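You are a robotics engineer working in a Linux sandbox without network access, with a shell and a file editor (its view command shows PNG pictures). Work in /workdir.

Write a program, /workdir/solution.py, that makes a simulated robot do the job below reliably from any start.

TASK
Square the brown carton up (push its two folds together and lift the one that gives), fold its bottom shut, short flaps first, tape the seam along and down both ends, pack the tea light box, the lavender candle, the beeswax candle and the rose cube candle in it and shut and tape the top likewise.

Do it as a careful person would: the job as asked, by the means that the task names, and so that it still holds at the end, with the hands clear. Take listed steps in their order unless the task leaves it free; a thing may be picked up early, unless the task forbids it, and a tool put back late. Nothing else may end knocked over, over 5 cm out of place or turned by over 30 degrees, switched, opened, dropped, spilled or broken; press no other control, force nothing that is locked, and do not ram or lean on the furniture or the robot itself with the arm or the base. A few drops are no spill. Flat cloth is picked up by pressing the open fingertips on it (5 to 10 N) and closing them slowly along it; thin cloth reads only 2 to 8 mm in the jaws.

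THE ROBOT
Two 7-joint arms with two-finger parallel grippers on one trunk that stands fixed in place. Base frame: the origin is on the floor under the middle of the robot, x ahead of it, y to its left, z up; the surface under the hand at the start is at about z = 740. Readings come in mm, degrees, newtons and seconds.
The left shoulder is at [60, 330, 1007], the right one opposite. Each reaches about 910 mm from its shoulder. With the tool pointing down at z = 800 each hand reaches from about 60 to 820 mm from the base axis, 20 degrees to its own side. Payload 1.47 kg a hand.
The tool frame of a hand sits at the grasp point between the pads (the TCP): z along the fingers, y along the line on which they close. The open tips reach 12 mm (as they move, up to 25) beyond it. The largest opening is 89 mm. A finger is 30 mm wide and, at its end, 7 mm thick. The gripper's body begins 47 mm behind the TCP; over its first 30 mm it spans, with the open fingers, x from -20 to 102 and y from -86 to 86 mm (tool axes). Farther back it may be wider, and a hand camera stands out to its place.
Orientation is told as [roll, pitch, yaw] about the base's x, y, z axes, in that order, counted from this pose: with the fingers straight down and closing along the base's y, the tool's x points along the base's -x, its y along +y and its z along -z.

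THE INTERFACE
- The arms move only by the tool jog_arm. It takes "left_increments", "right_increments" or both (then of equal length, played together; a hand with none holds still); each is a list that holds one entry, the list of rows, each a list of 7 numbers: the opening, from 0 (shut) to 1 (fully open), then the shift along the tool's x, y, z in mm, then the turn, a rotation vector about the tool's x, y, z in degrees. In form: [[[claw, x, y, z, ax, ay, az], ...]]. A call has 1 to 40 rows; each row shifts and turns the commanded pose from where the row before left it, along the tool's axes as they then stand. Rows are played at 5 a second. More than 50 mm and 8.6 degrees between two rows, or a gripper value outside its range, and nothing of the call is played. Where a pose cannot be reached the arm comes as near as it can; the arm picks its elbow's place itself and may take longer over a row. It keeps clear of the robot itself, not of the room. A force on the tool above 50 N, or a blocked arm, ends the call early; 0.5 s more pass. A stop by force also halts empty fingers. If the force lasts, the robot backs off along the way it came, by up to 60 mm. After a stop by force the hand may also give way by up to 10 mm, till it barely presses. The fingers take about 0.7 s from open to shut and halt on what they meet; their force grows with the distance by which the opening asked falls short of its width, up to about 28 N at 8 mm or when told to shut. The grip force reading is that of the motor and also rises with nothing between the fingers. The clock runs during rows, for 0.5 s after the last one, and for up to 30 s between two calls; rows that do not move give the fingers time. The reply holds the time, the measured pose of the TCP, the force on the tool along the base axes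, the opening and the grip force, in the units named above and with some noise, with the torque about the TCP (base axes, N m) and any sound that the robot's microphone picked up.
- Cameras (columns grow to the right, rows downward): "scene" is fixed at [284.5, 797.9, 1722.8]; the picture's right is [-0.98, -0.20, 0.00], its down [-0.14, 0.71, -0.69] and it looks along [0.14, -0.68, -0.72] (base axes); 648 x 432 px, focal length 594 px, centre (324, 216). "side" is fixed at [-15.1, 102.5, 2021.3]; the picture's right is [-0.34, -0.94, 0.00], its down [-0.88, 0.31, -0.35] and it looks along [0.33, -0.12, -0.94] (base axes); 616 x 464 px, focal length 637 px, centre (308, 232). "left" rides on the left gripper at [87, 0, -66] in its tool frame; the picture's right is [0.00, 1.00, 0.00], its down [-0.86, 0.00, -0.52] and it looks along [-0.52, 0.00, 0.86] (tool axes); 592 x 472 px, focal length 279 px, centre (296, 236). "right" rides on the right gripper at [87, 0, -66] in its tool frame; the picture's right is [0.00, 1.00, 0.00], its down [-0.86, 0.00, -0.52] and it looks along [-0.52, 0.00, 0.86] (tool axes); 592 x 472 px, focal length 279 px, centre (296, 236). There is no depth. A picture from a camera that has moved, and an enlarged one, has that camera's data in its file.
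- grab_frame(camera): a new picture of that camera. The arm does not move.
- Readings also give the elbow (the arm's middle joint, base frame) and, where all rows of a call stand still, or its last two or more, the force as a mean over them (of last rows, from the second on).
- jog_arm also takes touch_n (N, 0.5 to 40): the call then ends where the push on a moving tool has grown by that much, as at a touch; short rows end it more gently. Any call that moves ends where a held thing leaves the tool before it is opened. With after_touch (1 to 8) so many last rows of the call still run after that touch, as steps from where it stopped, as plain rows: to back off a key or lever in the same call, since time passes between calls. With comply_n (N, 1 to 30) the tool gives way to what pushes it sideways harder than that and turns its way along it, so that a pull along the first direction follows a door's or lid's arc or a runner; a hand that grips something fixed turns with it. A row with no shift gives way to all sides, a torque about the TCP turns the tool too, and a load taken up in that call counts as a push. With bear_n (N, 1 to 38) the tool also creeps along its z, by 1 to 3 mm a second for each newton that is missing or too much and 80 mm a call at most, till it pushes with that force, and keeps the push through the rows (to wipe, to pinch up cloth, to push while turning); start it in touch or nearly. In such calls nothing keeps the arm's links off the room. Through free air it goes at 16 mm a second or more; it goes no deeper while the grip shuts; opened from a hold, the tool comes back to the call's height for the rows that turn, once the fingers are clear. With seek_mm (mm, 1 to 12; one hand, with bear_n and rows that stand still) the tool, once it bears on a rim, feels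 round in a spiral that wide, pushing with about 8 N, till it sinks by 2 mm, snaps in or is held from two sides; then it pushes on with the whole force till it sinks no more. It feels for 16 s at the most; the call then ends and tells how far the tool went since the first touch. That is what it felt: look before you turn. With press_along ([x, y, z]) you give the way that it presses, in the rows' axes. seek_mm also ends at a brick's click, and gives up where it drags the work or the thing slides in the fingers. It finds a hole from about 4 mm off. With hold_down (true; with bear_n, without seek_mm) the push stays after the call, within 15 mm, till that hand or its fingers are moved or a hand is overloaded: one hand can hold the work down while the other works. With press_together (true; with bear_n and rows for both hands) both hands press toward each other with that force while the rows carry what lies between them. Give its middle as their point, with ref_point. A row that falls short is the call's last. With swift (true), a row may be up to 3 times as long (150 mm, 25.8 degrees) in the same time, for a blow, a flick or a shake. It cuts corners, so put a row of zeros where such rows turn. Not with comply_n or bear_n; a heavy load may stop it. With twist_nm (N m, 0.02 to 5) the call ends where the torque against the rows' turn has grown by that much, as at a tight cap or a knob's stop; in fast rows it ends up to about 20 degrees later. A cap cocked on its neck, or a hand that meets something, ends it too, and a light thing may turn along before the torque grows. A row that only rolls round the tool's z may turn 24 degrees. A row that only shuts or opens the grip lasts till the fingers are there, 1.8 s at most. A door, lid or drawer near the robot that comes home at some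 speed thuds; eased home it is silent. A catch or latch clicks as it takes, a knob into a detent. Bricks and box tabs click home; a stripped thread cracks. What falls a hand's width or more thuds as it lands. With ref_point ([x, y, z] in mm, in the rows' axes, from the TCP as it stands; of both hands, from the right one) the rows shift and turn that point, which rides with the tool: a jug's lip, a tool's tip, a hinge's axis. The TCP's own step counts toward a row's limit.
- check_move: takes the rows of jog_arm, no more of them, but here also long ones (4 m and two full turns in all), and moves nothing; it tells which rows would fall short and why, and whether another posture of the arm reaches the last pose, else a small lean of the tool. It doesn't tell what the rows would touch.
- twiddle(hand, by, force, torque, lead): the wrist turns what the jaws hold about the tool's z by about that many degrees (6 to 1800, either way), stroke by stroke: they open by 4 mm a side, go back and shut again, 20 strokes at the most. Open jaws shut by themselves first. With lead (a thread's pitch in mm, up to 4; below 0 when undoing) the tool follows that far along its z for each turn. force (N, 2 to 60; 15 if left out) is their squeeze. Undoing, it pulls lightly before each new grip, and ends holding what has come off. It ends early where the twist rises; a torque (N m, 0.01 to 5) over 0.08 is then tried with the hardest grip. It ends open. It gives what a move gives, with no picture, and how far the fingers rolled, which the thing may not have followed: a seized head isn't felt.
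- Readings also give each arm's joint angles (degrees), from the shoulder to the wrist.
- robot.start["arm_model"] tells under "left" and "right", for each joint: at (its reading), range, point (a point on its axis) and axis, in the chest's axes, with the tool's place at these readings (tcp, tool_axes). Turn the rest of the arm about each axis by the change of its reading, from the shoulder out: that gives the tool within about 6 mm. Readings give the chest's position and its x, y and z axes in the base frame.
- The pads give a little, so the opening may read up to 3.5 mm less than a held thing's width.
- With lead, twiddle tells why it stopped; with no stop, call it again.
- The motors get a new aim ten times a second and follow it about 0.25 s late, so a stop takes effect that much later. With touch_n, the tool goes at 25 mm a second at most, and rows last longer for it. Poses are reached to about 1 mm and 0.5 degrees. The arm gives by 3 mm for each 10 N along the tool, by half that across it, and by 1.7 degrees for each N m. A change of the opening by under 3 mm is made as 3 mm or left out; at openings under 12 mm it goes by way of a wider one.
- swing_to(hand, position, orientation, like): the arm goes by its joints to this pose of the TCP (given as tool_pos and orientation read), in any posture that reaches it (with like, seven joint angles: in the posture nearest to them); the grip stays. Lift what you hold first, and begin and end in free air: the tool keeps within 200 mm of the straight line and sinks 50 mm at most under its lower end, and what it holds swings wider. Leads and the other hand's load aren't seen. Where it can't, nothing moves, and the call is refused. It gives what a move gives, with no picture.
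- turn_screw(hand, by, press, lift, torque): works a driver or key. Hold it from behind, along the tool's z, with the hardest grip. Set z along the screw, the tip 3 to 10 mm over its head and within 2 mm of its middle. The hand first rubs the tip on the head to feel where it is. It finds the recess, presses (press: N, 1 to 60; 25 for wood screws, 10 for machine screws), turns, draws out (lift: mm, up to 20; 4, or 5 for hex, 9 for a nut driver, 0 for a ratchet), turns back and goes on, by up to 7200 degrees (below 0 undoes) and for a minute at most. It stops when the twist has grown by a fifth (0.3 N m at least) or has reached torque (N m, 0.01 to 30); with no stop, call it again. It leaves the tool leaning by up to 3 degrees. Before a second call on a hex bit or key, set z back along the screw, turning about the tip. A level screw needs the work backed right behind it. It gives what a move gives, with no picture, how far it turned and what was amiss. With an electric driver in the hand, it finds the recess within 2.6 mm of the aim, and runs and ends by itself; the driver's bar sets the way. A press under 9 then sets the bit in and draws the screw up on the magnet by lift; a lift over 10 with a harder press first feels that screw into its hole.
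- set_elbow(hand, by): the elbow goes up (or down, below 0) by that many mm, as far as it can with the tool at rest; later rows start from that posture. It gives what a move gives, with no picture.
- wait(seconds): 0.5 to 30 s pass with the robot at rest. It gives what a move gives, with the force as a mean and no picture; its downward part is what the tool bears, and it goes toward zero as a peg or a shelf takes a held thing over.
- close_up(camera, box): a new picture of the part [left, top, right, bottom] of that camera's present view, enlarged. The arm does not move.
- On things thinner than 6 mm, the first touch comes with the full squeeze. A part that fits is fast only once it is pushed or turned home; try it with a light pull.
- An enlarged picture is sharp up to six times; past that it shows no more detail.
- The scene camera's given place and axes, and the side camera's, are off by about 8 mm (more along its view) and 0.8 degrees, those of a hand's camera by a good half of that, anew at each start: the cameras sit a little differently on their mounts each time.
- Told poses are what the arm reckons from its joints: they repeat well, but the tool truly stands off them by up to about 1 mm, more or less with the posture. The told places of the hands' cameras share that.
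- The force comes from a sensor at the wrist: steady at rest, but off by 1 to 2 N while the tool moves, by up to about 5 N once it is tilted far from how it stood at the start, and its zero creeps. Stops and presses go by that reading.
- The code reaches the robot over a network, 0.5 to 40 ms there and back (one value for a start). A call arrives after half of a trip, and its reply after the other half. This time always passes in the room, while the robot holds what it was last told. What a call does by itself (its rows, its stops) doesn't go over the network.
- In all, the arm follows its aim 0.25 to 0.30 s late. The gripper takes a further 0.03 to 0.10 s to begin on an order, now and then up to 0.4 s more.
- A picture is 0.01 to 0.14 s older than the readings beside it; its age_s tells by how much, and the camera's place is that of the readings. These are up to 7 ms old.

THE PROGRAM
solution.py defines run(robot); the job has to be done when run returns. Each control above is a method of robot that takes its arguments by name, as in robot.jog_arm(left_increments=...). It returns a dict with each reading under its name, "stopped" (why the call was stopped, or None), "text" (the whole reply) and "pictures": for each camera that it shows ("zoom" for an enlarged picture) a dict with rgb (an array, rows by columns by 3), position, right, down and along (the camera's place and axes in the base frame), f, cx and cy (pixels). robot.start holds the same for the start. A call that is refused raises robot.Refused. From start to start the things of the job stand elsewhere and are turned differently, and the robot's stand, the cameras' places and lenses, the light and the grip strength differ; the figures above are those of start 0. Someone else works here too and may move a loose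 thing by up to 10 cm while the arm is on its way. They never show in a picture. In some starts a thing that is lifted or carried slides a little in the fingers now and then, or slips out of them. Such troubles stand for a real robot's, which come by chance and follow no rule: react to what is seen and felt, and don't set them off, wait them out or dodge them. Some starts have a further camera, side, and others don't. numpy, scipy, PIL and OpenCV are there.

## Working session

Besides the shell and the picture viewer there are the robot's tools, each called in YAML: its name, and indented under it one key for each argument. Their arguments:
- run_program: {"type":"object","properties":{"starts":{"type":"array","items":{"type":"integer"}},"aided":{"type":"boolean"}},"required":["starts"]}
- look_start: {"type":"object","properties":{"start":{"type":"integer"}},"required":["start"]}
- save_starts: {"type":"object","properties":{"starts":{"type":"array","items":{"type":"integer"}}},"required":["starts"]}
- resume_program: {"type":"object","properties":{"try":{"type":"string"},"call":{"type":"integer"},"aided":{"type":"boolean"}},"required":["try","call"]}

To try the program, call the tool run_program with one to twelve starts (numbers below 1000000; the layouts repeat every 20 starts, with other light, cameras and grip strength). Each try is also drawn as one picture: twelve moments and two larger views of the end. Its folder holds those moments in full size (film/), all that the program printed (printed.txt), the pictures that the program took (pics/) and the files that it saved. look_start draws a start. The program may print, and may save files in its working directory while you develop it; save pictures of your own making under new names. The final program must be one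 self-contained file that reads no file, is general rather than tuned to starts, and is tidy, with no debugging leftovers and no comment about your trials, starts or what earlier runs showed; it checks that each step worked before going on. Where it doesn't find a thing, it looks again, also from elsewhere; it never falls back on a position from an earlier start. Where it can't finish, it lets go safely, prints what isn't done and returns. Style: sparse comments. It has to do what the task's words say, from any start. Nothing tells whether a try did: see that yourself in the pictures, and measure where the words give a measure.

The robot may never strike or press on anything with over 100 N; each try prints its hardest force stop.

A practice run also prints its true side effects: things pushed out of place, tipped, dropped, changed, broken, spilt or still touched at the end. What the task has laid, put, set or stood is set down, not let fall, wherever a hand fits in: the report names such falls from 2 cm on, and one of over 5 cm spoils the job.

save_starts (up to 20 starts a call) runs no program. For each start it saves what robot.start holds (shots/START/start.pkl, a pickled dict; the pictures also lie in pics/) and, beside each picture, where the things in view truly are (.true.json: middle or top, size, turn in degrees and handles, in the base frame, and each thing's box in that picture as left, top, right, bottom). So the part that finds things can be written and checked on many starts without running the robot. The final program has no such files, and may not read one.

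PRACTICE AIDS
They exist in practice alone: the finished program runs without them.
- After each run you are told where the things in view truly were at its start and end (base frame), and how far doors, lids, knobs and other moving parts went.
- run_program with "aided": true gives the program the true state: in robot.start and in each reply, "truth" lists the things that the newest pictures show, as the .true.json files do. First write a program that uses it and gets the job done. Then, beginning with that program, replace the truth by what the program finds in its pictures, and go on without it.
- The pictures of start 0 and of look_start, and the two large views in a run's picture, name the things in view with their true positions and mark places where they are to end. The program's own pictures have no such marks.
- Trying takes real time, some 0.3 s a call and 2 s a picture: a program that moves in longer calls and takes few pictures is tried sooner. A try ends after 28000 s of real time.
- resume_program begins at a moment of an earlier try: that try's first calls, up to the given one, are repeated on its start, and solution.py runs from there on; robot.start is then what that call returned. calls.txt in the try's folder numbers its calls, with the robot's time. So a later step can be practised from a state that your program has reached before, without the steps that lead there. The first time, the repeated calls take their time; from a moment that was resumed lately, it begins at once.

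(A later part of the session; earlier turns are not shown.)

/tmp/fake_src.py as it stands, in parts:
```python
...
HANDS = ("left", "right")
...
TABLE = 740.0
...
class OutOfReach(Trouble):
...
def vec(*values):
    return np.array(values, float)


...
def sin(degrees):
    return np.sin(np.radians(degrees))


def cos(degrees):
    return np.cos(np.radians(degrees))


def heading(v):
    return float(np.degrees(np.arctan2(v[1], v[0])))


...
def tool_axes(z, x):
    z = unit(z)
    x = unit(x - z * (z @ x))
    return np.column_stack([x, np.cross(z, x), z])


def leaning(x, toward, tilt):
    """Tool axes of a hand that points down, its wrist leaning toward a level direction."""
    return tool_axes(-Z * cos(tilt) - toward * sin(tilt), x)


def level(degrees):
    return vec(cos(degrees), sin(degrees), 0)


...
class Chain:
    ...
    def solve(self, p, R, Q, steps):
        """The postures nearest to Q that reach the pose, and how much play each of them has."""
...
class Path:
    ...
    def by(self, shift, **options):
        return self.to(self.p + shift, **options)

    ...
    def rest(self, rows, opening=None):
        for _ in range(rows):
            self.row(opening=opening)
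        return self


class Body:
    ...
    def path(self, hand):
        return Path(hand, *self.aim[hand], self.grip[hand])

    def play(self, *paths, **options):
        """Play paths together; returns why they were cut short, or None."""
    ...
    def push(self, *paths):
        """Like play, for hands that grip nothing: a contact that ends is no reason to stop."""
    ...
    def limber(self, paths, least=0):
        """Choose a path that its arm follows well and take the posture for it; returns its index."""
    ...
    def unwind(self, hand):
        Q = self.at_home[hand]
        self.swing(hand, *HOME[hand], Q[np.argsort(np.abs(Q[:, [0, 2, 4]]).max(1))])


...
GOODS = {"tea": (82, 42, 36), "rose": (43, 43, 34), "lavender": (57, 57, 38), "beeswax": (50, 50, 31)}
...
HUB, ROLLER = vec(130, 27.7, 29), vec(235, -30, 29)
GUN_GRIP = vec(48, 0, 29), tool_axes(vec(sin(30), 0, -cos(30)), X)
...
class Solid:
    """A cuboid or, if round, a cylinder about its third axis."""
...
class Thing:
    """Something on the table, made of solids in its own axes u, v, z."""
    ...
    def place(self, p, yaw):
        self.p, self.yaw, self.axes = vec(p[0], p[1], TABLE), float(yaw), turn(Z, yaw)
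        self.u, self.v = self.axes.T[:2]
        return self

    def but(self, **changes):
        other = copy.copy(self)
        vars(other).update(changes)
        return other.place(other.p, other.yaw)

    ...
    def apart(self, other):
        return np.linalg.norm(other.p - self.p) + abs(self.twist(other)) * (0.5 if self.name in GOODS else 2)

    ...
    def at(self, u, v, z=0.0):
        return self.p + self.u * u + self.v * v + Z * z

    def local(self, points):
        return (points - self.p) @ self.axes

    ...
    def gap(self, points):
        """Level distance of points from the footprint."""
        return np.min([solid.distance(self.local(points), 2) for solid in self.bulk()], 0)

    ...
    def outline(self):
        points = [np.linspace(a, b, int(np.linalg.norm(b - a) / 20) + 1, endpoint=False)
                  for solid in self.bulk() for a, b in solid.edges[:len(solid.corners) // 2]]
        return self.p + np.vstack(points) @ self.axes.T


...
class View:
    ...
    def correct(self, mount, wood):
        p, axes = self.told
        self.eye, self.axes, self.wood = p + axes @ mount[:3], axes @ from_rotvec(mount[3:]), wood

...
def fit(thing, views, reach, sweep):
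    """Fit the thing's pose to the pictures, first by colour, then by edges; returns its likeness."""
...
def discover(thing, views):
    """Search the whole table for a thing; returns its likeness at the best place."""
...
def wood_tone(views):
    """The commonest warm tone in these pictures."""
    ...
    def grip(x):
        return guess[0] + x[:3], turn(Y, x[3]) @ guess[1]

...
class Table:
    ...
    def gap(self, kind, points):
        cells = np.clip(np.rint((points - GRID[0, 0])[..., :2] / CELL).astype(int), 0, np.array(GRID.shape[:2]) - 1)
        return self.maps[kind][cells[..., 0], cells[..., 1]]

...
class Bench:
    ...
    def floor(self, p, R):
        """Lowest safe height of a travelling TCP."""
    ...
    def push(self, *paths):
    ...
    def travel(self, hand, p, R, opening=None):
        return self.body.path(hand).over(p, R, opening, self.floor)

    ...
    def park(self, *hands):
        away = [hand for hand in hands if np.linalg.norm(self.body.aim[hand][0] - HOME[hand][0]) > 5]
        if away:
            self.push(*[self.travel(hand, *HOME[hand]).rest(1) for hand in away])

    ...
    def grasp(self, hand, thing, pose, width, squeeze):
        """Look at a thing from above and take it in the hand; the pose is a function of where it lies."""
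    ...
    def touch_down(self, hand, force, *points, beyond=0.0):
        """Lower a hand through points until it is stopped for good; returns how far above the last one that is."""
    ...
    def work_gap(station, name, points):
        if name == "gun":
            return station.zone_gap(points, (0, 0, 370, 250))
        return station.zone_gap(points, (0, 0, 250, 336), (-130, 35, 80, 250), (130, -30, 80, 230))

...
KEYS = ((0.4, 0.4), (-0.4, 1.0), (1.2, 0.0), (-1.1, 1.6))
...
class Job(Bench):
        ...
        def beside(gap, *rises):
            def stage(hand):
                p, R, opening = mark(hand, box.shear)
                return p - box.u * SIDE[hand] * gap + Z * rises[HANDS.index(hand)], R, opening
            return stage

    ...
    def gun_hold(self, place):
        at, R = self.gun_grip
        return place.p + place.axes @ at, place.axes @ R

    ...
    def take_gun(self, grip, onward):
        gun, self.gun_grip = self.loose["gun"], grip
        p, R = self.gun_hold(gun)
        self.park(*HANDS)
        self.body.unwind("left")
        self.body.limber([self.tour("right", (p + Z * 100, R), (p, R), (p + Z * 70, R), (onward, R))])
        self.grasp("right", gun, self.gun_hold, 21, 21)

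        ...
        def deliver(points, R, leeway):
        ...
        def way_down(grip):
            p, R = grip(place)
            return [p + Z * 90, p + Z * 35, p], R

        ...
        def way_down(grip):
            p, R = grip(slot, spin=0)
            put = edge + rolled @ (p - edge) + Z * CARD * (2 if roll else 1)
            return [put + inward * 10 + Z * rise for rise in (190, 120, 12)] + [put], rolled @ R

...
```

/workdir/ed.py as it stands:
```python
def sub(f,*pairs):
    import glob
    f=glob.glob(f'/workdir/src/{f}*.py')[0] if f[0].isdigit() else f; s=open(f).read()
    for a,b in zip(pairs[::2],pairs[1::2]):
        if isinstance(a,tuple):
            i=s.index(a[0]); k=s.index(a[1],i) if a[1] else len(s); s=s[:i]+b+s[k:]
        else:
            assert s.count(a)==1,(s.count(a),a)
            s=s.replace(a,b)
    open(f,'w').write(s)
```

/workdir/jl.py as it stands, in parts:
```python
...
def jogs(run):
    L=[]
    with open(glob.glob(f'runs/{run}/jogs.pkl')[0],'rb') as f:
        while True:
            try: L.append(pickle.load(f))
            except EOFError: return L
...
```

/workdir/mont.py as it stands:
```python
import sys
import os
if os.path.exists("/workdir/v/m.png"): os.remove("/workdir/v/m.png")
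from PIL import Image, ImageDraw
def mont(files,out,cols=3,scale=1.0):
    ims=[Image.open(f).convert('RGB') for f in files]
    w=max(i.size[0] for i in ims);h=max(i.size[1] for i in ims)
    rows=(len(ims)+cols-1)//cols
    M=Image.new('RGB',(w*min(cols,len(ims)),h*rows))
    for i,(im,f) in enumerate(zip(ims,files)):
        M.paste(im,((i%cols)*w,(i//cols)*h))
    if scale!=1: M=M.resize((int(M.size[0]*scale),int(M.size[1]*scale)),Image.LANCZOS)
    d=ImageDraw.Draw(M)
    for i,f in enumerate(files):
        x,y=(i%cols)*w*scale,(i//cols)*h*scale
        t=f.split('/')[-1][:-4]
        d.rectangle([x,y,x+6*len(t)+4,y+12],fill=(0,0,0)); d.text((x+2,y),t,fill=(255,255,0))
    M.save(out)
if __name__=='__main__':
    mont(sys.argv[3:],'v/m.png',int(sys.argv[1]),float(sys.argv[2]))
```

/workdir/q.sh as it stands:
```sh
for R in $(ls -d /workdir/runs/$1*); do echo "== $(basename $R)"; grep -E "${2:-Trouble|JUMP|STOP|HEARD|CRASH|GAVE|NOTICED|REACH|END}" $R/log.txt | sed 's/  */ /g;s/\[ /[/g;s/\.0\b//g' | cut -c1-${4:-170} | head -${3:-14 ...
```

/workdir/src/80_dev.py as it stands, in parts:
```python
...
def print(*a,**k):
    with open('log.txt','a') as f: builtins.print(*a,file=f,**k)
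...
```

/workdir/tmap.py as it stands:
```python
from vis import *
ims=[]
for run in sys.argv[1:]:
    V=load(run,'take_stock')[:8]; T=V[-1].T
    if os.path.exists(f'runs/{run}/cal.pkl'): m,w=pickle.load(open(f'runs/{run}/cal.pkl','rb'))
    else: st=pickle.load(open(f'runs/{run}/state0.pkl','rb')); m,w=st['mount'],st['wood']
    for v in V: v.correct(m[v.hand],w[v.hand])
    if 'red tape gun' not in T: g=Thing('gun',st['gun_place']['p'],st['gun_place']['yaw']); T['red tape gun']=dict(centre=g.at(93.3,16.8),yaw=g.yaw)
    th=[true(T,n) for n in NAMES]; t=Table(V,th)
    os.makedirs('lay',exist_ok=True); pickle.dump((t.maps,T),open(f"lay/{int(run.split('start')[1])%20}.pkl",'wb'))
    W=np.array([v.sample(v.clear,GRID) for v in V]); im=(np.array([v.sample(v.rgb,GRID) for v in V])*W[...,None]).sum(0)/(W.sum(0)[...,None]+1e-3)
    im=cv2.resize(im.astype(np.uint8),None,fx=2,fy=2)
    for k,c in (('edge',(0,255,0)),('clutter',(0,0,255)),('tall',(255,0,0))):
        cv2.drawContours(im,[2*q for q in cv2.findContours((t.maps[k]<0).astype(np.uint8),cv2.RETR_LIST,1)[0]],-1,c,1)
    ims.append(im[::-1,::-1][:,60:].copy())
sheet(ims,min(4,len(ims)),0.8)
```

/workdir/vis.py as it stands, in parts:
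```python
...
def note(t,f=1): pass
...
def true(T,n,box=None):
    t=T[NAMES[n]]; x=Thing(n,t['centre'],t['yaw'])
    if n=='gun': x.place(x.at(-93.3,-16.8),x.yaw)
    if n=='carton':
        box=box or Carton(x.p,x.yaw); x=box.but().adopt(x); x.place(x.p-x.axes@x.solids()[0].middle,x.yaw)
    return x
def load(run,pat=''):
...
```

```bash
cd /workdir; sh q.sh 056 "" 9 150
```

```text
== 056_start40
 489 STOP jog_arm stopped in row 6 (left hand): the held thing left the tool; the commanded pose is now the measured one
 733 !!JUMP tea 13 [453, -67, 773]->[450, -57, 765] yaw 20->20 fresh=True call 380 dist [591, 22, 591, 75] ['pack', 'convey', 'deliver', 'release', 'p
1151 END C[529, -103, 792] y-70 t90 Bt=90 Ft=90 Lt=90 real 1173 cpu 43
== 056_start41
Trouble: there is no room for the gun
 560 STOP jog_arm stopped in row 6 (left hand): the held thing left the tool; the commanded pose is now the measured one
 807 !!JUMP tea 13 [492, -155, 773]->[496, -165, 765] yaw 20->20 fresh=True call 417 dist [21, 397, 74, 397] ['pack', 'convey', 'deliver', 'release', 
1217 END C[527, -80, 792] y-70 t90 Bt=90 Ft=90 Lt=91 real 1213 cpu 51
== 056_start43
 60 !!JUMP carton 30 [443, -129, 742]->[444, -125, 772] yaw -125->-124 fresh=True call 33 dist [542, 285, 542, 301] ['clear_away', 'shift_gun', 'take_
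 62 !!JUMP carton 30 [444, -125, 772]->[449, -126, 742] yaw -124->-123 fresh=True call 34 dist [523, 296, 523, 312] ['make_room', 'clear_away', 'shift
Trouble: the carton is not where it was
 776 !!JUMP tea 13 [453, -69, 773]->[449, -59, 765] yaw 20->20 fresh=True call 407 dist [559, 21, 559, 75] ['pack', 'convey', 'deliver', 'release', 'p
 838 STOP jog_arm stopped in row 8 (left hand): the held thing left the tool; the commanded pose is now the measured one
Trouble: the lavender has slipped out of the fingers
1234 END C[529, -103, 792] y-70 t90 Bt=90 Ft=90 Lt=90 Rt=90 real 1216 cpu 55
== 056_start45
 489 STOP jog_arm stopped in row 6 (left hand): the held thing left the tool; the commanded pose is now the measured one
 730 !!JUMP tea 13 [473, -69, 773]->[469, -59, 765] yaw -160->-160 fresh=True call 373 dist [499, 22, 499, 75] ['pack', 'convey', 'deliver', 'release'
1114 END C[551, -103, 792] y-70 t90 Bt=90 Ft=90 Lt=91 Rt=91 real 1131 cpu 44
== 056_start46
 715 !!JUMP tea 12 [450, -98, 773]->[447, -89, 765] yaw -160->-160 fresh=True call 362 dist [524, 21, 524, 75] ['pack', 'convey', 'deliver', 'release'
1019 STOP jog_arm stopped in row 6 (left hand): the held thing left the tool; the commanded pose is now the measured one
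1140 END C[527, -131, 792] y-70 t90 Bt=90 Ft=90 Lt=90 real 1154 cpu 41
== 056_start47
 349 STOP jog_arm stopped in row 6 (left hand): the held thing left the tool; the commanded pose is now the measured one
Trouble: out of the left arm's reach
Trouble: the fingers do not get round the tea
 698 !!JUMP tea 12 [473, -69, 773]->[470, -60, 765] yaw -161->-160 fresh=True call 368 dist [569, 22, 569, 75] ['pack', 'convey', 'deliver', 'release'
Trouble: out of the left arm's reach
Trouble: out of the left arm's reach
1203 END C[548, -102, 792] y-70 t90 Bt=90 Ft=90 Lt=90 Rt=90 real 1219 cpu 59
== 056_start49
 681 !!JUMP tea 13 [453, -99, 773]->[450, -89, 765] yaw -161->-161 fresh=True call 344 dist [589, 21, 589, 75] ['pack', 'convey', 'deliver', 'release'
1075 END C[529, -134, 792] y-71 t90 Bt=90 Ft=90 Lt=90 Rt=90 real 1118 cpu 41
== 056_start52
 678 !!JUMP tea 13 [512, -179, 773]->[516, -189, 765] yaw -160->-160 fresh=True call 343 dist [22, 397, 75, 397] ['pack', 'convey', 'deliver', 'releas
1066 END C[550, -101, 792] y-71 t90 Bt=90 Ft=90 Lt=90 Rt=90 real 1126 cpu 41
== 056_start54
Trouble: out of the left arm's reach
Trouble: out of the left arm's reach
Trouble: out of the left arm's reach
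 534 STOP jog_arm stopped in row 4 (left hand): the held thing left the tool; the commanded pose is now the measured one
 805 !!JUMP tea 13 [494, -228, 773]->[497, -238, 766] yaw -160->-160 fresh=True call 426 dist [22, 396, 75, 396] ['pack', 'convey', 'deliver', 'releas
1225 END C[530, -151, 792] y-70 t90 Bt=90 Ft=90 Lt=90 real 1233 cpu 56
== 056_start57
Trouble: out of the right arm's reach
Trouble: out of the right arm's reach
Trouble: out of the right arm's reach
Trouble: out of the right arm's reach
Trouble: out of the right arm's reach
Trouble: out of the right arm's reach
 209 GAVE UP square the carton up
 210 END C[385, 28, 742] y-102 t0 Bt=0 Bw=178 Lt=0 Lw=2 Rt=-0 Rw=2 real 224 cpu 52
== 056_start59
 739 !!JUMP tea 12 [502, -168, 773]->[505, -177, 765] yaw 20->19 fresh=True call 376 dist [22, 395, 75, 395] ['pack', 'convey', 'deliver', 'release', 
 804 STOP jog_arm stopped in row 8 (left hand): the held thing left the tool; the commanded pose is now the measured one
Trouble: the lavender has slipped out of the fingers
 846 !!JUMP lavender 57 [333, 183, 760]->[311, 130, 760] yaw -100->-99 fresh=True call 439 dist [108, 665, 58, 665] ['attempt', 'pack', 'convey', 'gra
Trouble: the lavender is not between the fingers
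1254 END C[540, -91, 792] y-71 t90 Bt=90 Ft=90 Lt=90 real 1231 cpu 50
== 056_start71
 223 STOP jog_arm stopped in row 8 (right hand): the held thing left the tool; the commanded pose is now the measured one
Trouble: the tea has slipped out of the fingers
 738 STOP jog_arm stopped in row 8 (right hand): the held thing left the tool; the commanded pose is now the measured one
Trouble: the tea has slipped out of the fingers
 912 STOP jog_arm stopped in row 7 (left hand): the held thing left the tool; the commanded pose is now the measured one
Trouble: the beeswax has slipped out of the fingers
 977 !!JUMP beeswax 15 [458, -140, 776]->[458, -140, 761] yaw 152->154 fresh=True call 520 dist [22, 403, 77, 403] ['pack', 'convey', 'deliver', 'rele
1272 END C[550, -110, 792] y-70 t90 Bt=90 Ft=90 Lt=90 real 1252 cpu 54
```

View /workdir/runs/056_start41/film.png

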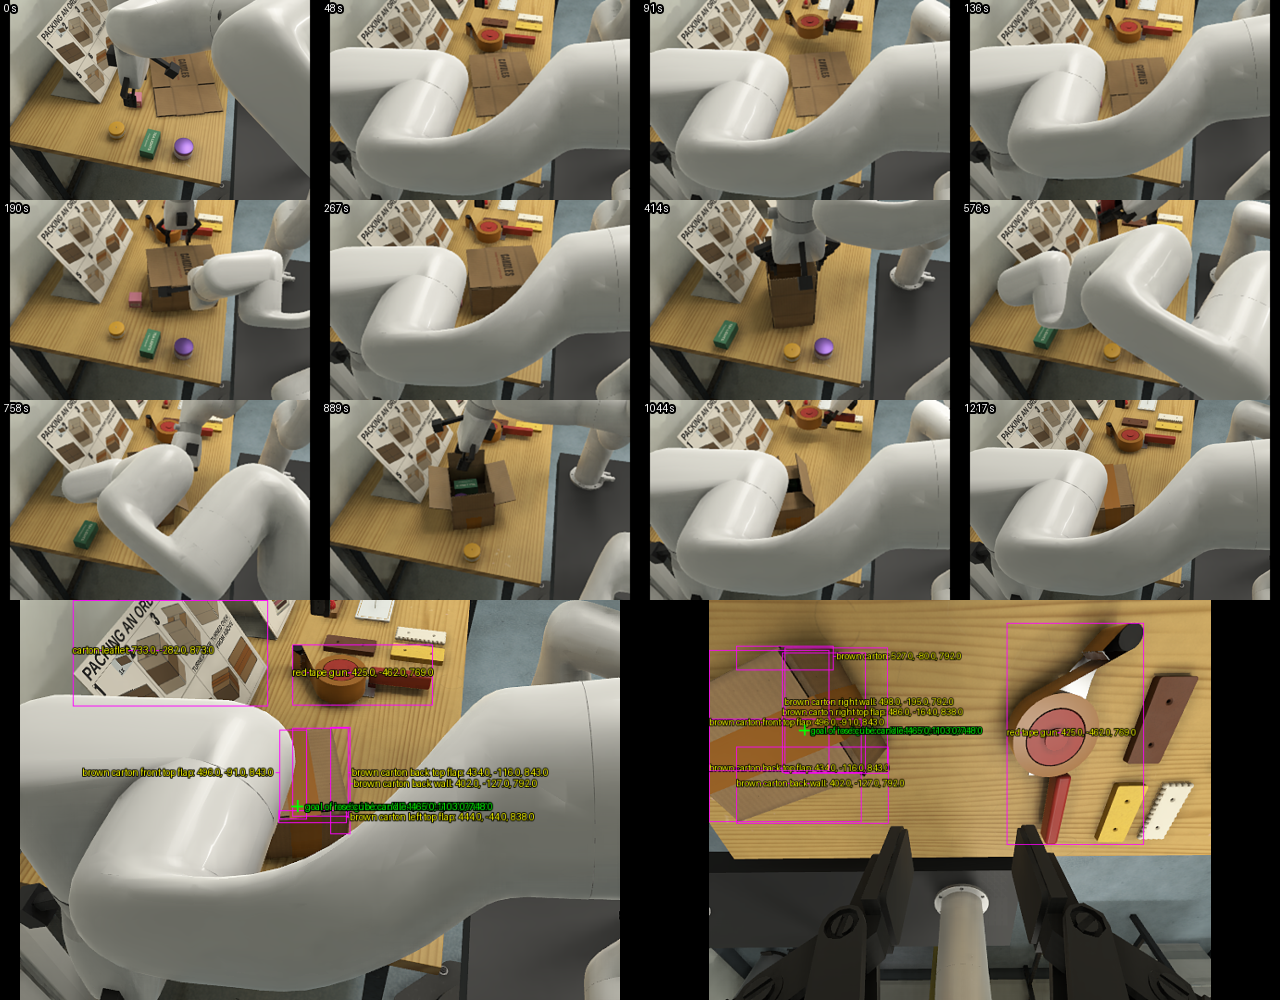

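```bash
cd /workdir; export OMP_NUM_THREADS=1; f(){ sed 's/  */ /g;s/\[ /[/g;s/\.0\b//g' | cut -c1-150; }; echo 57; head -8 runs/056_start57/log.txt | f; echo 41; head -14 runs/056_start41/log.txt | f; echo 43; head -22 runs/056_start43/log.txt | f; echo 54; grep -B3 -A3 -m1 Trouble runs/056_start54/log.txt | f; grep -A6 Trouble runs/056_start54/log.txt | grep -v found | tail -4 | f;  python3 tmap.py 056_start57 056_start52 056_start54 056_start59 2>&1 | tail -4
```

```text
57
 24 mount [1.4 1.8 -9. 0.2 0.3 0.1 1.7 0.7 -7.3 0. -0.3 -0. ] 2541
 24 station [465. -165.] box [372.9 -34.2] -102
 37 #### 0 square the carton up (call 18, real 82)
 37 spot gun [293. -303.] -> [410. -330.] 0 422
 44 limber right [-11] [98. -63. -61. 116. -52. 101. 45.]
Trouble: out of the right arm's reach
 62 found carton [76.3] err [1.4 1.3] 0 stale
 62 found gun [66.1] err [0.4 -0.6] 0.2
41
 24 mount [-0.1 -2. 4. 0.4 -0.5 -0. -1. 4.9 5.6 0.3 -0. 0.5] 2113
 24 found gun [47.8] err [246.2 -32. ] 137.5
 24 station [465. -105.] box [372. -242.6] -72
 37 #### 0 square the carton up (call 18, real 74)
Trouble: there is no room for the gun
 63 found carton [74.6] err [1.5 -1. ] 0.2
 63 found gun [58.5] err [0.1 -1.4] 0.2
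 63 found tea [87.3] err [0.2 0.4] -0.2
 63 found rose [86.5] err [0.3 0.2] 0.2
 63 found lavender [68.5] err [0.9 -0.6] 0
 63 found beeswax [67.] err [0.1 0. ] 0
 63 spot gun [332. -482.] -> [350. -540.] 0 75
 82 see gun 0.76 0 err [0.1 -1.8] 0.2
 92 gun grip [47. 0.8 29.6] 13.6 0.21 1.00 53
43
 23 mount [-2.7 1. 3.9 0.5 -0.1 -0.6 -0.1 -1.4 -6.5 0.1 0.1 -0.3] 2274
 23 station [465. -125.] box [406.5 -185.4] -126
 36 #### 0 square the carton up (call 18, real 74)
 36 spot gun [354. -409.] -> [400. -430.] 0 26
 48 see gun 0.77 2 err [-0.4 -1.2] 0
 54 touch True 3.4 [0.3 -0.5 2. ]
 60 !!JUMP carton 30 [443, -129, 742]->[444, -125, 772] yaw -125->-124 fresh=True call 33 dist [542, 285, 542, 301] ['clear_away', 'shift_gun', 'take_
 62 !!JUMP carton 30 [444, -125, 772]->[449, -126, 742] yaw -124->-123 fresh=True call 34 dist [523, 296, 523, 312] ['make_room', 'clear_away', 'shift
 62 gun grip [48.4 0.5 32.8] 13.3 0.17 1.00 86
 62 true grip resid [1.7 0.5 0.5] [array([1. , 0.5, 3.4])]
 72 gun down err [-1.7 0.8] -0.8
 72 spot tea [455. 71.] -> [390. 120.] 0 41
 81 see tea 0.86 1 err [1. 0.1] 0.2
 98 down tea -0.1 41.8
 103 see tea 0.88 1 err [0.8 -0.1] -0.2
 103 limber right [6] [-81. -39. 62. 118. 34. 84. -30.]
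 113 see carton 0.86 15 err [1.3 -0.7] 0.5
Trouble: the carton is not where it was
 141 found carton [83.5] err [0.3 -1.5] 0.5
 141 found gun [68.4] err [0.2 0.3] -0.5
 141 found tea [87.] err [0.7 -0.5] 0.2
 141 found rose [89.] err [1.3 -0.9] 0.8
54
 172 #### 1 turn its bottom up (call 89, real 200)
 172 spot tea [550. -125.] -> [590. 80.] 0 122
 176 limber left [-50] [-1. -13. 1. 120. 0. 73. -0.]
Trouble: out of the left arm's reach
 199 found carton [74.4] err [0. -0.8] 0.2
 199 found gun [59.8] err [-0.2 -0.6] 0 stale
 199 found tea [88.3] err [0.5 0. ] 0.2
--
Trouble: out of the left arm's reach
--
Trouble: out of the left arm's reach
```

```bash
cd /workdir; ls runs/056_start43 | grep -E "v00[9]|v01[0-2]"; python3 mont.py 3 0.7 runs/056_start57/v004*.png runs/056_start57/v006*.png runs/056_start41/v004*.png runs/056_start43/v004*.png runs/056_start43/v009*.png runs/056_start43/v010*.png; cp v/m.png v/m2.png
```

```text
v009_make_room_grasp_right.png
v010_make_room_check_gun_right.png
v011_make_room_grasp_left.png
v012_make_room_shift_good_left.png
```

View /workdir/v/m2.png

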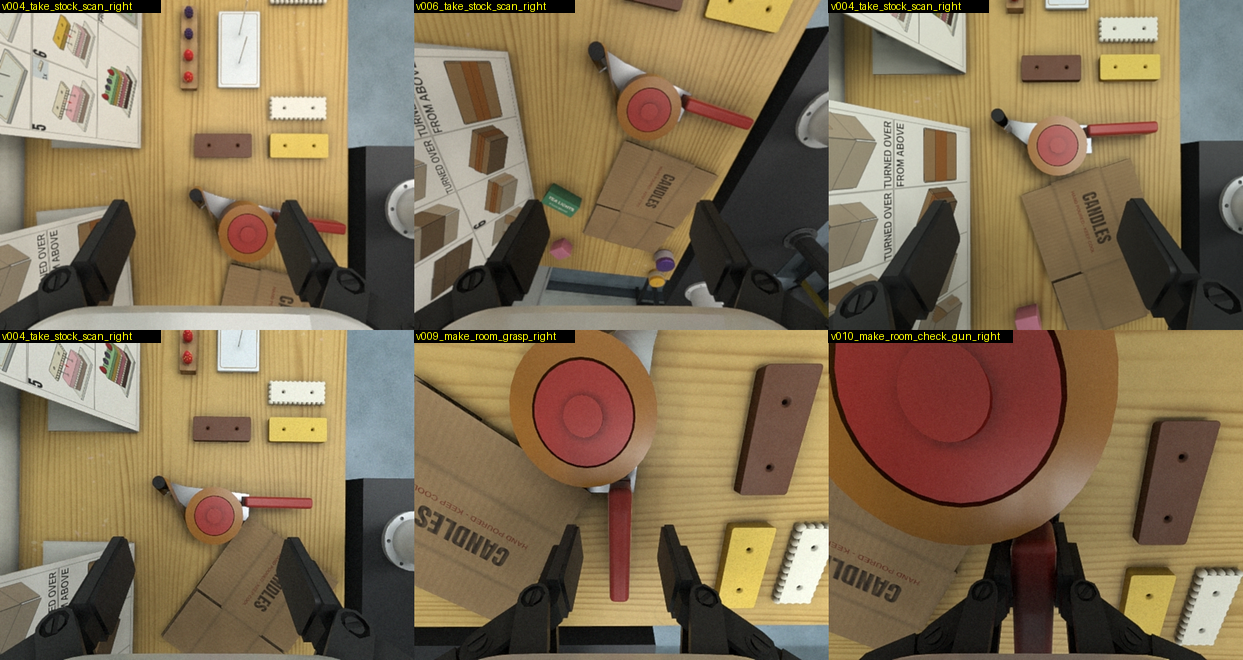

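```bash
cd /workdir; export OMP_NUM_THREADS=1; f(){ sed 's/  */ /g;s/\[ /[/g;s/\.0\b//g' | cut -c1-130; }; grep -B5 "not get round" runs/056_start47/log.txt | f; echo 71; grep -A60 "#### 7" runs/056_start71/log.txt | grep -vE "found|see |STOP" | head -24 | f; grep -h "down " runs/056*/log.txt | grep -v gun | awk '{printf "%s:%s ",substr($3,1,1),$4}'; echo; grep -h "touch True" runs/056*/log.txt | awk '{printf "%s ",$4}'; echo;  python3 fake.py 17 2>&1 | cut -c1-170 | head; python3 tmap.py 056_start57
```

```text
 606 found lavender [86.1] err [-0.1 -0.6] 0
 606 found beeswax [71.4] err [2.4 -0.1] 0
 622 see tea 0.84 1 err [-0.4 0.1] 0.2
 628 touch True 11.1 [0.5 -0.5 0.4]
 630 touch True 10.4 [0.1 0. -0.2]
Trouble: the fingers do not get round the tea
71
 719 #### 7 pack the tea (call 371, real 717)
Trouble: the tea has slipped out of the fingers
 802 down tea 1 41.5
 808 packed tea [-62.8 5.3 0. ] err [-1.6 1.2] 1
 809 #### 8 pack the rose (call 424, real 776)
 843 down rose 1.1 44.1
 849 packed rose [64. -26.3 0. ] err [-2.4 -3.8] 1.5
 850 #### 9 pack the lavender (call 446, real 806)
 883 touch True 3.6 [-0.3 0. 1.2]
 885 touch True 3.6 [-0.1 0.3 1.3]
 885 down lavender 3.6 56.8
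 891 packed lavender [4.7 29.6 0. ] err [-2.5 0.3] 0 tilt 4
 892 #### 10 pack the beeswax (call 470, real 842)
Trouble: the beeswax has slipped out of the fingers
 971 touch True 15.5 [-0.2 -0.4 1.1]
 973 touch True 15.4 [-0.4 0.3 1. ]
 973 down beeswax 15.4 49.3
 977 !!JUMP beeswax 15 [458, -140, 776]->[458, -140, 761] yaw 152->154 fresh=True call 520 dist [22, 403, 77, 403] ['pack', 'conve
 979 packed beeswax [-3.3 -31.3 0. ] err [-2.9 -1.7] 0
 980 #### 11 fold the top's short flaps (call 523, real 908)
1004 short C[549, -110, 792] y-70 t90 Bt=-76 Lt=144 Rt=146 
1023 flaps [88, 88] C[549, -110, 792] y-70 t90 Bt=-76 Ft=-74 Lt=88 Rt=88 
1025 #### 12 fold the top's long flaps (call 539, real 955)
1055 long C[549, -109, 792] y-70 t90 Bt=84 Ft=87 Lt=90 Rt=89 
l:0.1 r:-0.5 t:0.3 r:0.6 l:3.9 b:0.1 t:0.2 r:-0.1 b:-0.0 t:0.0 r:0.7 l:2.9 b:1.2 t:-0.1 r:0.0 t:0.2 r:16.3 l:4.2 b:0.7 t:0.1 b:4.4 l:-0.2 t:0.8 r:0.1 l:3.7 b:0.7 l:-0.1 r:0.2 t:-0.1 r:0.4 l:3.7 b:0.2 t:4.0 t:0.5 r:0.1 r:0.4 l:3.7 b:-0.1 b:0.2 t:-0.5 l:-0.0 t:-0.2 r:0.7 l:3.4 b:-0.3 t:-0.1 r:-0.2 t:0.4 r:0.3 l:0.2 b:0.8 t:-0.6 r:-0.3 t:0.2 r:0.1 l:2.7 b:-0.5 l:-0.4 b:-0.7 r:-0.3 t:0.2 r:1.0 l:5.5 b:0.4 t:-0.2 t:0.2 t:1.0 r:1.1 l:3.6 b:15.4 
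3.9 3.9 3.4 16.5 16.3 4.2 4.2 4.4 4.4 3.7 3.7 3.8 3.7 4.0 4.0 11.1 10.4 3.9 3.7 3.4 3.4 5.5 5.4 5.0 4.9 4.8 4.8 5.5 5.5 4.5 4.5 4.1 4.1 3.6 3.6 15.5 15.4 
== 17
    gun [ 293. -302.] -> [ 410. -330.] 0 422
      worst -11 10 25 [ 341. -308.  804.] [  2.  -0. -10.] [ 69. -79. -79. 169. -88.  76.  67.] ('near', -11)
     begin limber right [-11] [ 98. -63. -61. 116. -52. 101.  45.]
    TROUBLE begin out of the right arm's reach
  done 30s cpu 5
```

View /workdir/v/m.png

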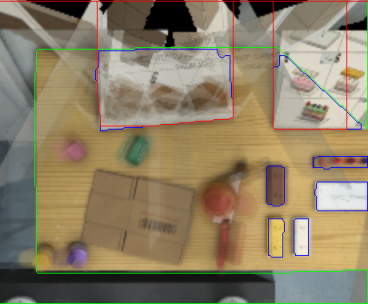

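```bash
cd /workdir; export OMP_NUM_THREADS=1; grep -l "down rose 16" runs/056*/log.txt; grep -h -B3 -A2 "down rose 16" runs/056*/log.txt | cut -c1-120; grep -h "packed" runs/056*/log.txt | sed 's/  */ /g;s/\[ /[/g' | awk '{a[$3]=a[$3] " " $4 "," $5} END{for(k in a) print k,a[k]}' | tr -d '['; ls runs/056_start71 | grep -E "_pack_" | tail -4; ls runs/056_start47 | grep -E "_pack_" | head -4; cat jl.py
```

```text
runs/056_start43/log.txt
 789 see rose 0.89 1 err [-0.6 -0.8] -0.2
 811 touch True 16.5 [-0.3  0.   2.7]
 813 touch True 16.3 [0.4 0.  1.1]
 813 down rose 16.3 43.9
 818 packed rose [ 64.6 -27.1   0. ] err [-2.7 -3.4] -0.5
 820 #### 9 pack the lavender (call 434, real 782)
rose  63.7,-25.1 -63.6,-22.3 64.6,-27.1 61.9,-24.4 62.8,-23.2 65.5,-23.6 63.2,-24.5 -64.6,-23. -62.5,-24.7 -64.4,-24.5 64.,-26.3
beeswax  -3.1,-32. 2.,-32.2 -2.1,-31.3 -3.2,-29.8 -3.1,-31.8 -3.3,-31.4 -2.,-32.3 0.3,-33.8 3.2,-31. 2.8,-34.6 -3.3,-31.3
tea  -72.5,9.2 69.8,7.3 -70.3,6. -69.9,7.1 -70.4,6.8 -70.,8. -69.6,7.8 71.2,9.3 71.4,7.2 69.2,8. -62.8,5.3
lavender  5.2,27.7 -4.8,30. 5.1,29.6 4.3,28.5 3.3,30.2 5.5,29.8 4.6,29.3 -5.9,31.5 -3.8,29.2 -4.5,27.3 4.7,29.6
v082_pack_grasp_left.png
v091_pack_grasp_left.png
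v092_pack_convey_left.png
v093_pack_pack_left.png
v047_pack_grasp_left.png
v048_pack_shift_good_left.png
v057_pack_grasp_right.png
v066_pack_grasp_right.png
from flip import *
def jogs(run):
    L=[]
    with open(glob.glob(f'runs/{run}/jogs.pkl')[0],'rb') as f:
        while True:
            try: L.append(pickle.load(f))
            except EOFError: return L
def pose(r,h): return vec(*r[h+'_tool_pos']),Rotation.from_euler('xyz',r[h+'_orientation'],degrees=True).as_matrix()@DOWN
if __name__=='__main__':
  L=jogs(sys.argv[1]); thr=float(sys.argv[2])
  for (_,_,_,a,_),(n,name,k,b,w) in zip(L,L[1:]):
    for h in sys.argv[3:] or HANDS:
        if h+'_increments' not in k: continue
        q=np.array([a[h+'_joint angles']]); p,R=[x[0] for x in C[h].forward(q)[:2]]; m=99
        for row in np.array(k[h+'_increments'][0]):
            p,R=p+R@row[1:4],R@from_rotvec(row[4:]); q,pl=C[h].solve(p,R,q,3); m=min(m,pl[0])
        t=np.array(b[h+'_joint angles'])
        if np.abs(t-q).max()>thr: print(n,w[1:2],h,t,t-q[0],int(m),terms(C[h],t),vec(*b[h+'_elbow']))
```

```bash
cd /workdir; export OMP_NUM_THREADS=1; ls runs/056_start43 | grep -E "_pack_" | sed -n 4,6p; python3 mont.py 3 0.7 runs/056_start71/v092*.png runs/056_start71/v093*.png runs/056_start47/v057*.png $(ls runs/056_start43/*_pack_* | sed -n 4,6p); cat > t.py <<'E'
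from jl import *
for run,lo,hi in (('056_start47',620,631),('056_start71',962,975),('056_start43',803,815)):
    print(run)
    for n,name,k,r,w in jogs(run):
        if lo<r['time']<hi and name=='jog_arm':
            h='left' if 'left_increments' in k else 'right'
            print(n,h,vec(*r[h+'_tool_pos']),vec(*r[h+'_orientation']),r[h+'_wrist_force'],r[h+'_wrist_torque'],r[h+'_opening'],vec(*r[h+'_joint angles']),(r['stopped'] or '')[28:110])
E
python3 t.py
```

```text
v070_pack_grasp_left.png
v071_pack_convey_left.png
v072_pack_pack_left.png
056_start47
324 right [517. 132. 870.] [  0.  12. 122.] [0.1, 0.3, 0.0] [-0.04, 0.01, 0.0] 59.7 [ 63.  46. -23.  68.   5.  71. 103.] 
326 right [516. 133. 821.] [  0.  12. 122.] [-0.1, 0.2, 0.5] [0.0, -0.01, 0.0] 59.7 [ 63.  50. -22.  71.   6.  65. 104.] 
328 right [518. 133. 791.] [  0.  12. 122.] [0.7, 0.1, 1.4] [-0.09, 0.09, 0.01] 59.7 [ 63.  52. -21.  72.   6.  62. 104.] ): the force on the tool changed by as much as was asked; the commanded pose now l
330 right [518. 133. 790.] [  0.  12. 122.] [0.1, 0.2, -0.1] [-0.03, 0.0, -0.01] 59.7 [ 63.  52. -21.  72.   6.  62. 104.] ): the force on the tool changed by as much as was asked; the commanded pose now l
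056_start71
511 left [ 454. -143.  972.] [   0.    4. -160.] [0.4, -0.9, -0.8] [0.13, 0.03, 0.02] 49.3 [ 42.  28.  12.  79. -10.  73.  77.] 
513 left [ 455. -143.  903.] [   0.    4. -160.] [0.3, -0.7, -0.7] [0.09, 0.04, 0.02] 49.3 [ 42.  31.  12.  86. -11.  62.  78.] 
515 left [ 455. -143.  799.] [   0.    4. -160.] [0.2, -1.2, 0.6] [0.14, 0.03, 0.01] 49.3 [ 43.  39.  10.  92. -13.  50.  80.] ): the force on the tool changed by as much as was asked; the commanded pose now l
517 left [ 455. -143.  798.] [   0.    4. -160.] [0.0, -0.9, 0.9] [0.16, 0.06, 0.04] 49.3 [ 43.  39.  10.  92. -13.  50.  80.] : the force on the tool changed by as much as was asked; the commanded pose now li
519 left [ 455. -142.  799.] [   0.    4. -160.] [-0.1, -1.0, 0.3] [0.12, 0.05, 0.04] 49.3 [ 43.  39.  10.  92. -13.  49.  80.] 
056_start43
424 left [ 457. -172.  912.] [  26.    5. -158.] [0.0, 0.1, -0.5] [0.04, -0.02, 0.01] 43.9 [-74. -42. 114. 105.  64.  43.  32.] 
426 left [ 456. -176.  809.] [  26.    5. -158.] [-0.1, -0.3, 0.5] [0.01, 0.03, 0.01] 43.9 [-81. -49. 126. 105.  78.  35.  22.] ): the force on the tool changed by as much as was asked; the commanded pose now l
428 left [ 456. -176.  809.] [  26.    5. -158.] [0.3, 0.3, 1.1] [0.04, 0.01, 0.0] 43.9 [-81. -49. 126. 105.  78.  35.  22.] : the force on the tool changed by as much as was asked; the commanded pose now li
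430 left [ 456. -176.  809.] [  26.    5. -158.] [0.4, 0.5, 0.5] [0.03, 0.0, -0.01] 43.9 [-81. -49. 126. 105.  78.  35.  22.] 
```

View /workdir/v/m.png

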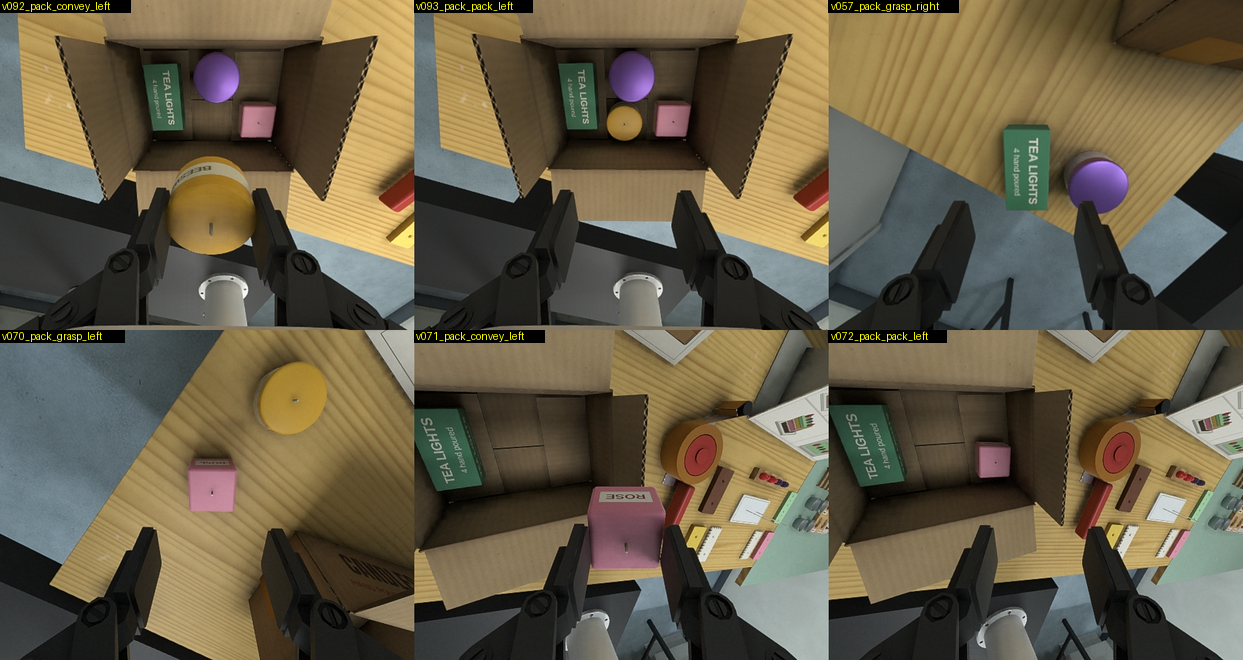

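```bash
cd /workdir; export OMP_NUM_THREADS=1; cp -r src src_v2; cat > t.py <<'E'
from ed import sub
sub('10','def push(self, *paths):','def push(self, *paths, **options):','stopped = self.play(*paths)\n','stopped = self.play(*paths, **options)\n',
'''    def ease(self, path):''','''    def reaches(self, hand, *poses):
        return all(self.chain[hand].solve(p, R, self.at_home[hand], 20)[1].max() > 0 for p, R in poses)

    def ease(self, path):''')
sub('20','''    def bulk(self):
        neck''','''    def coloured(self):
        """The parts that have the thing's own colour."""
        solids = self.solids()
        return [solids[0], Solid(HUB + Z * 23, (75, 75, 3), round=True)] if self.name == "gun" else solids

    def bulk(self):
        neck''')
sub('25','''           "gun": (0.12, 1.4, -0.55, 1.5), "hub": (0.52, 1.5, -0.75, 0.4), "tea": (-1.2, -0.2, -0.6, 0.3),
           "rose": (0.3, 0.72, -0.85, -0.25), "lavender": (0.25, 0.9, -1.6, -0.85), "beeswax": (-0.3, 0.0, 0.27, 1.3),
           "packed beeswax": (-0.3, 0.08, 0.06, 1.3)}''','''           "gun": (0.52, 1.5, -0.75, 0.4), "tea": (-1.2, -0.2, -0.6, 0.3), "rose": (0.3, 0.72, -0.85, -0.25),
           "lavender": (0.25, 0.9, -1.6, -0.85), "beeswax": (-0.3, 0.0, 0.27, 1.3), "packed beeswax": (-0.3, 0.08, 0.06, 1.3)}''',
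'solids, clues = thing.solids(), []','solids, clues = thing.coloured(), []',
'"hub" if thing.name == "gun" else thing.name','thing.name','(("hub", 36.3)','(("gun", 36.3)')
sub('30','''    def push(self, *paths):
        stopped = self.body.push(*paths)''','''    def push(self, *paths, **options):
        stopped = self.body.push(*paths, **options)''',
'def both(self, *stages, speed=60.0):','def both(self, *stages, speed=60.0, **options):',
'''        self.push(*[path.rest(2) for path in paths])

    def tour''','''        self.push(*[path.rest(2) for path in paths], **options)

    def tour''',
'''        cramped = [hand''','''        def hover(p, R, opening):
            return vec(p[0], p[1], max(p[2], self.floor(p, R), TABLE + self.box.height() + 45)), R, opening

        cramped = [hand''',
'''        self.push(*[self.travel(hand, *stages[0](hand)).rest(2) for hand in HANDS])
''','''        self.push(*[self.travel(hand, *hover(*stages[0](hand))).rest(2) for hand in HANDS])
        self.both(stages[0], speed=25, touch_n=10)
''',
'''        self.push(body.path(hand).by(Z * 15, speed=30).by(Z * 55, speed=80).rest(1))
''','''        away = level(heading(p - self.box.p)) * 20 * (self.box.gap(thing.outline()).min() < 12)
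        self.push(body.path(hand).by(Z * 5, speed=25).by(away + Z * 5, speed=30).by(Z * 60, speed=80).rest(1))
''',
'''            crowd = sum(200 if name == "gun" else 12 for name, thing in self.loose.items()
                        if self.work_gap(station, name, thing.outline()).min() == 0)
''','''            inside = {name: self.work_gap(station, name, thing.outline()) == 0 for name, thing in self.loose.items()}
            crowd = 12 * sum(map(np.any, inside.values())) + 150 * inside["gun"].any() + 5 * inside["gun"].sum()
''','((6, 0, 14, 2, 20, 35)','((6, 0, 20, 2, 20, 35)')
sub('40',('    def take_gun(self','    def put_gun'),'''    def take_gun(self, onward, *tilts):
        def errand(tilt):
            self.gun_grip = GUN_GRIP[0], leaning(X, -X, tilt)
            p, R = self.gun_hold(gun)
            return self.tour("right", (p + Z * 100, R), (p, R), (p + Z * 70, R), (onward, R))

        gun = self.loose["gun"]
        self.park(*HANDS)
        self.body.unwind("left")
        tilt = next((tilt for tilt in tilts[:-1] if self.body.ease(errand(tilt))[0] > 6), tilts[-1])
        self.body.limber([errand(tilt)])
        self.grasp("right", gun, self.gun_hold, 21, 21)

''','self.take_gun((GUN_GRIP[0], leaning(X, -X, 12)), place.at(*GUN_GRIP[0]))','self.take_gun(place.at(*GUN_GRIP[0]), 12, 6, 0)',
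'self.take_gun(GUN_GRIP, aloft)','self.take_gun(aloft, GUN_TILT)',
'            self.both(beside(7, 5, 2))\n','            self.both(beside(7, 5, 2), speed=25, touch_n=10)\n',
('''        def room(grip):''','''        def deliver('''),'''        def stops(grip):
            points, R = way_down(grip)
            return [grip(good), (points[-1], R)]

        def room(grip):
            return min(12, *[self.room(p, R, width + 18, good) if self.box.gap(p) else 12 for p, R in stops(grip)])

''',
'''            note(f"down {good.name}''','''            if height > 8:
                height = self.touch_down(hand, 6, *points[2:], beyond=6)
            note(f"down {good.name}''',
('''        rooms = [room(grip) for grip in grips]''','''        self.park(*HANDS)
        hand, grip'''),'''        grips.sort(key=lambda grip: -grip(good)[1][0, 0])
        rooms = {(hand, grip): room(grip) for hand in HANDS for grip in grips if body.reaches(hand, *stops(grip))}
        if not rooms:
            raise OutOfReach(f"the {good.name} is out of reach")
        options = [option for option, gap in rooms.items() if gap > min(max(rooms.values()) - 3 - 2 * self.mishaps, 5)]
''',
'''        along, roll = along * self.ends, roll * self.ends
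''','''        along, roll = along * self.ends + (0 if roll else np.clip(np.mean(self.packed[:2]), -8, 8)), roll * self.ends
''','''        del self.loose[name]
''','''        self.packed.append(box.local(slot.p)[0])
        del self.loose[name]
''','"lavender": (6, 30, 0, 20), "beeswax": (-2, -31, 0, 4)','"lavender": (8, 30, 0, 20), "beeswax": (1, -31, 0, 4)',
'if len(self.loose) > len(GOODS):','if not self.packed:','0.7 * sum(name not in self.loose for name in GOODS)','0.7 * len(self.packed)',
'''        self.gun_grip, self.keys, self.pressure, self.ends, self.mishaps = GUN_GRIP, list(KEYS), 1.0, 1, 0
''','''        self.gun_grip, self.keys, self.pressure = GUN_GRIP, list(KEYS), 1.0
        self.ends, self.packed, self.mishaps = 1, [], 0
''')
sub('20','GUN_GRIP = vec(48, 0, 29), tool_axes(vec(sin(30), 0, -cos(30)), X)','GUN_TILT = 30\nGUN_GRIP = vec(48, 0, 29), leaning(X, -X, GUN_TILT)')
sub('80',"ends=j.ends,","ends=j.ends,packed=j.packed,","j.ends=st.get('ends',1);","j.ends=st.get('ends',1); j.packed=st.get('packed',[-70*j.ends,64*j.ends,0,0][:5-len(j.loose)]);","if d>12 and","if d>14 and")
E
python3 t.py; cat > t2.py <<'E'
from vis import *
runs=[r for r in sorted(os.listdir('runs')) if os.path.exists(f'runs/{r}/views.pkl') and glob.glob(f'runs/{r}/v008_*scan*')]
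seen={}
for r in runs: seen[r.split('start')[1]]=r
for r in list(seen.values())[int(sys.argv[1])::2]:
    V=load(r,'v00[1-8]_'); T=V[-1].T
    if 'red tape gun' not in T: continue
    w={h:wood_tone([v for v in V if v.hand==h]) for h in HANDS}
    st=pickle.load(open(f'runs/{r}/state0.pkl','rb')) if os.path.exists(f'runs/{r}/state0.pkl') else None
    if not st: continue
    for v in V: v.correct(st['mount'][v.hand],w[v.hand])
    g=Thing('gun',(0,0),0); s=discover(g,V); t=true(T,'gun')
    out=f"{r[9:]}: {s:.2f} {g.apart(t):.0f}"
    for v in load(r,'(tape|finish)_grasp')[:2]:
        t=true(v.T,'gun'); g=t.but(p=t.p+(4,-4,0)); out+=f" ({fit(g,[v],24,12):.2f} {g.apart(t):.0f})"
    print(out,end='; ',flush=True)
E
python3 t2.py 0 & python3 t2.py 1; wait
```

```text
0: 0.77 5; 3: 0.62 6; 2: 0.79 3; 4: 0.84 2 (0.91 2); 51: 0.86 3; 55: 0.73 2 (0.90 2); 8: 0.79 3; 58: 0.77 2; 50: 0.71 3 (0.92 3); 41: 0.76 2 (0.91 1) (0.91 2); 53: 0.86 2 (0.91 2) (0.91 2); 45: 0.83 2 (0.91 2) (0.91 2); 40: 0.81 1 (0.91 2) (0.87 1); 43: 0.74 2 (0.91 2) (0.91 1); 47: 0.84 2 (0.91 1) (0.91 2); 46: 0.69 3 (0.91 2) (0.91 1); 52: 0.75 1 (0.91 1) (0.91 2); 49: 0.76 2 (0.92 2) (0.91 2); 57: 0.85 1; 54: 0.78 1 (0.91 2) (0.92 2); 71: 0.83 3 (0.90 2) (0.91 1); 59: 0.77 2 (0.91 2) (0.91 2); 
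```

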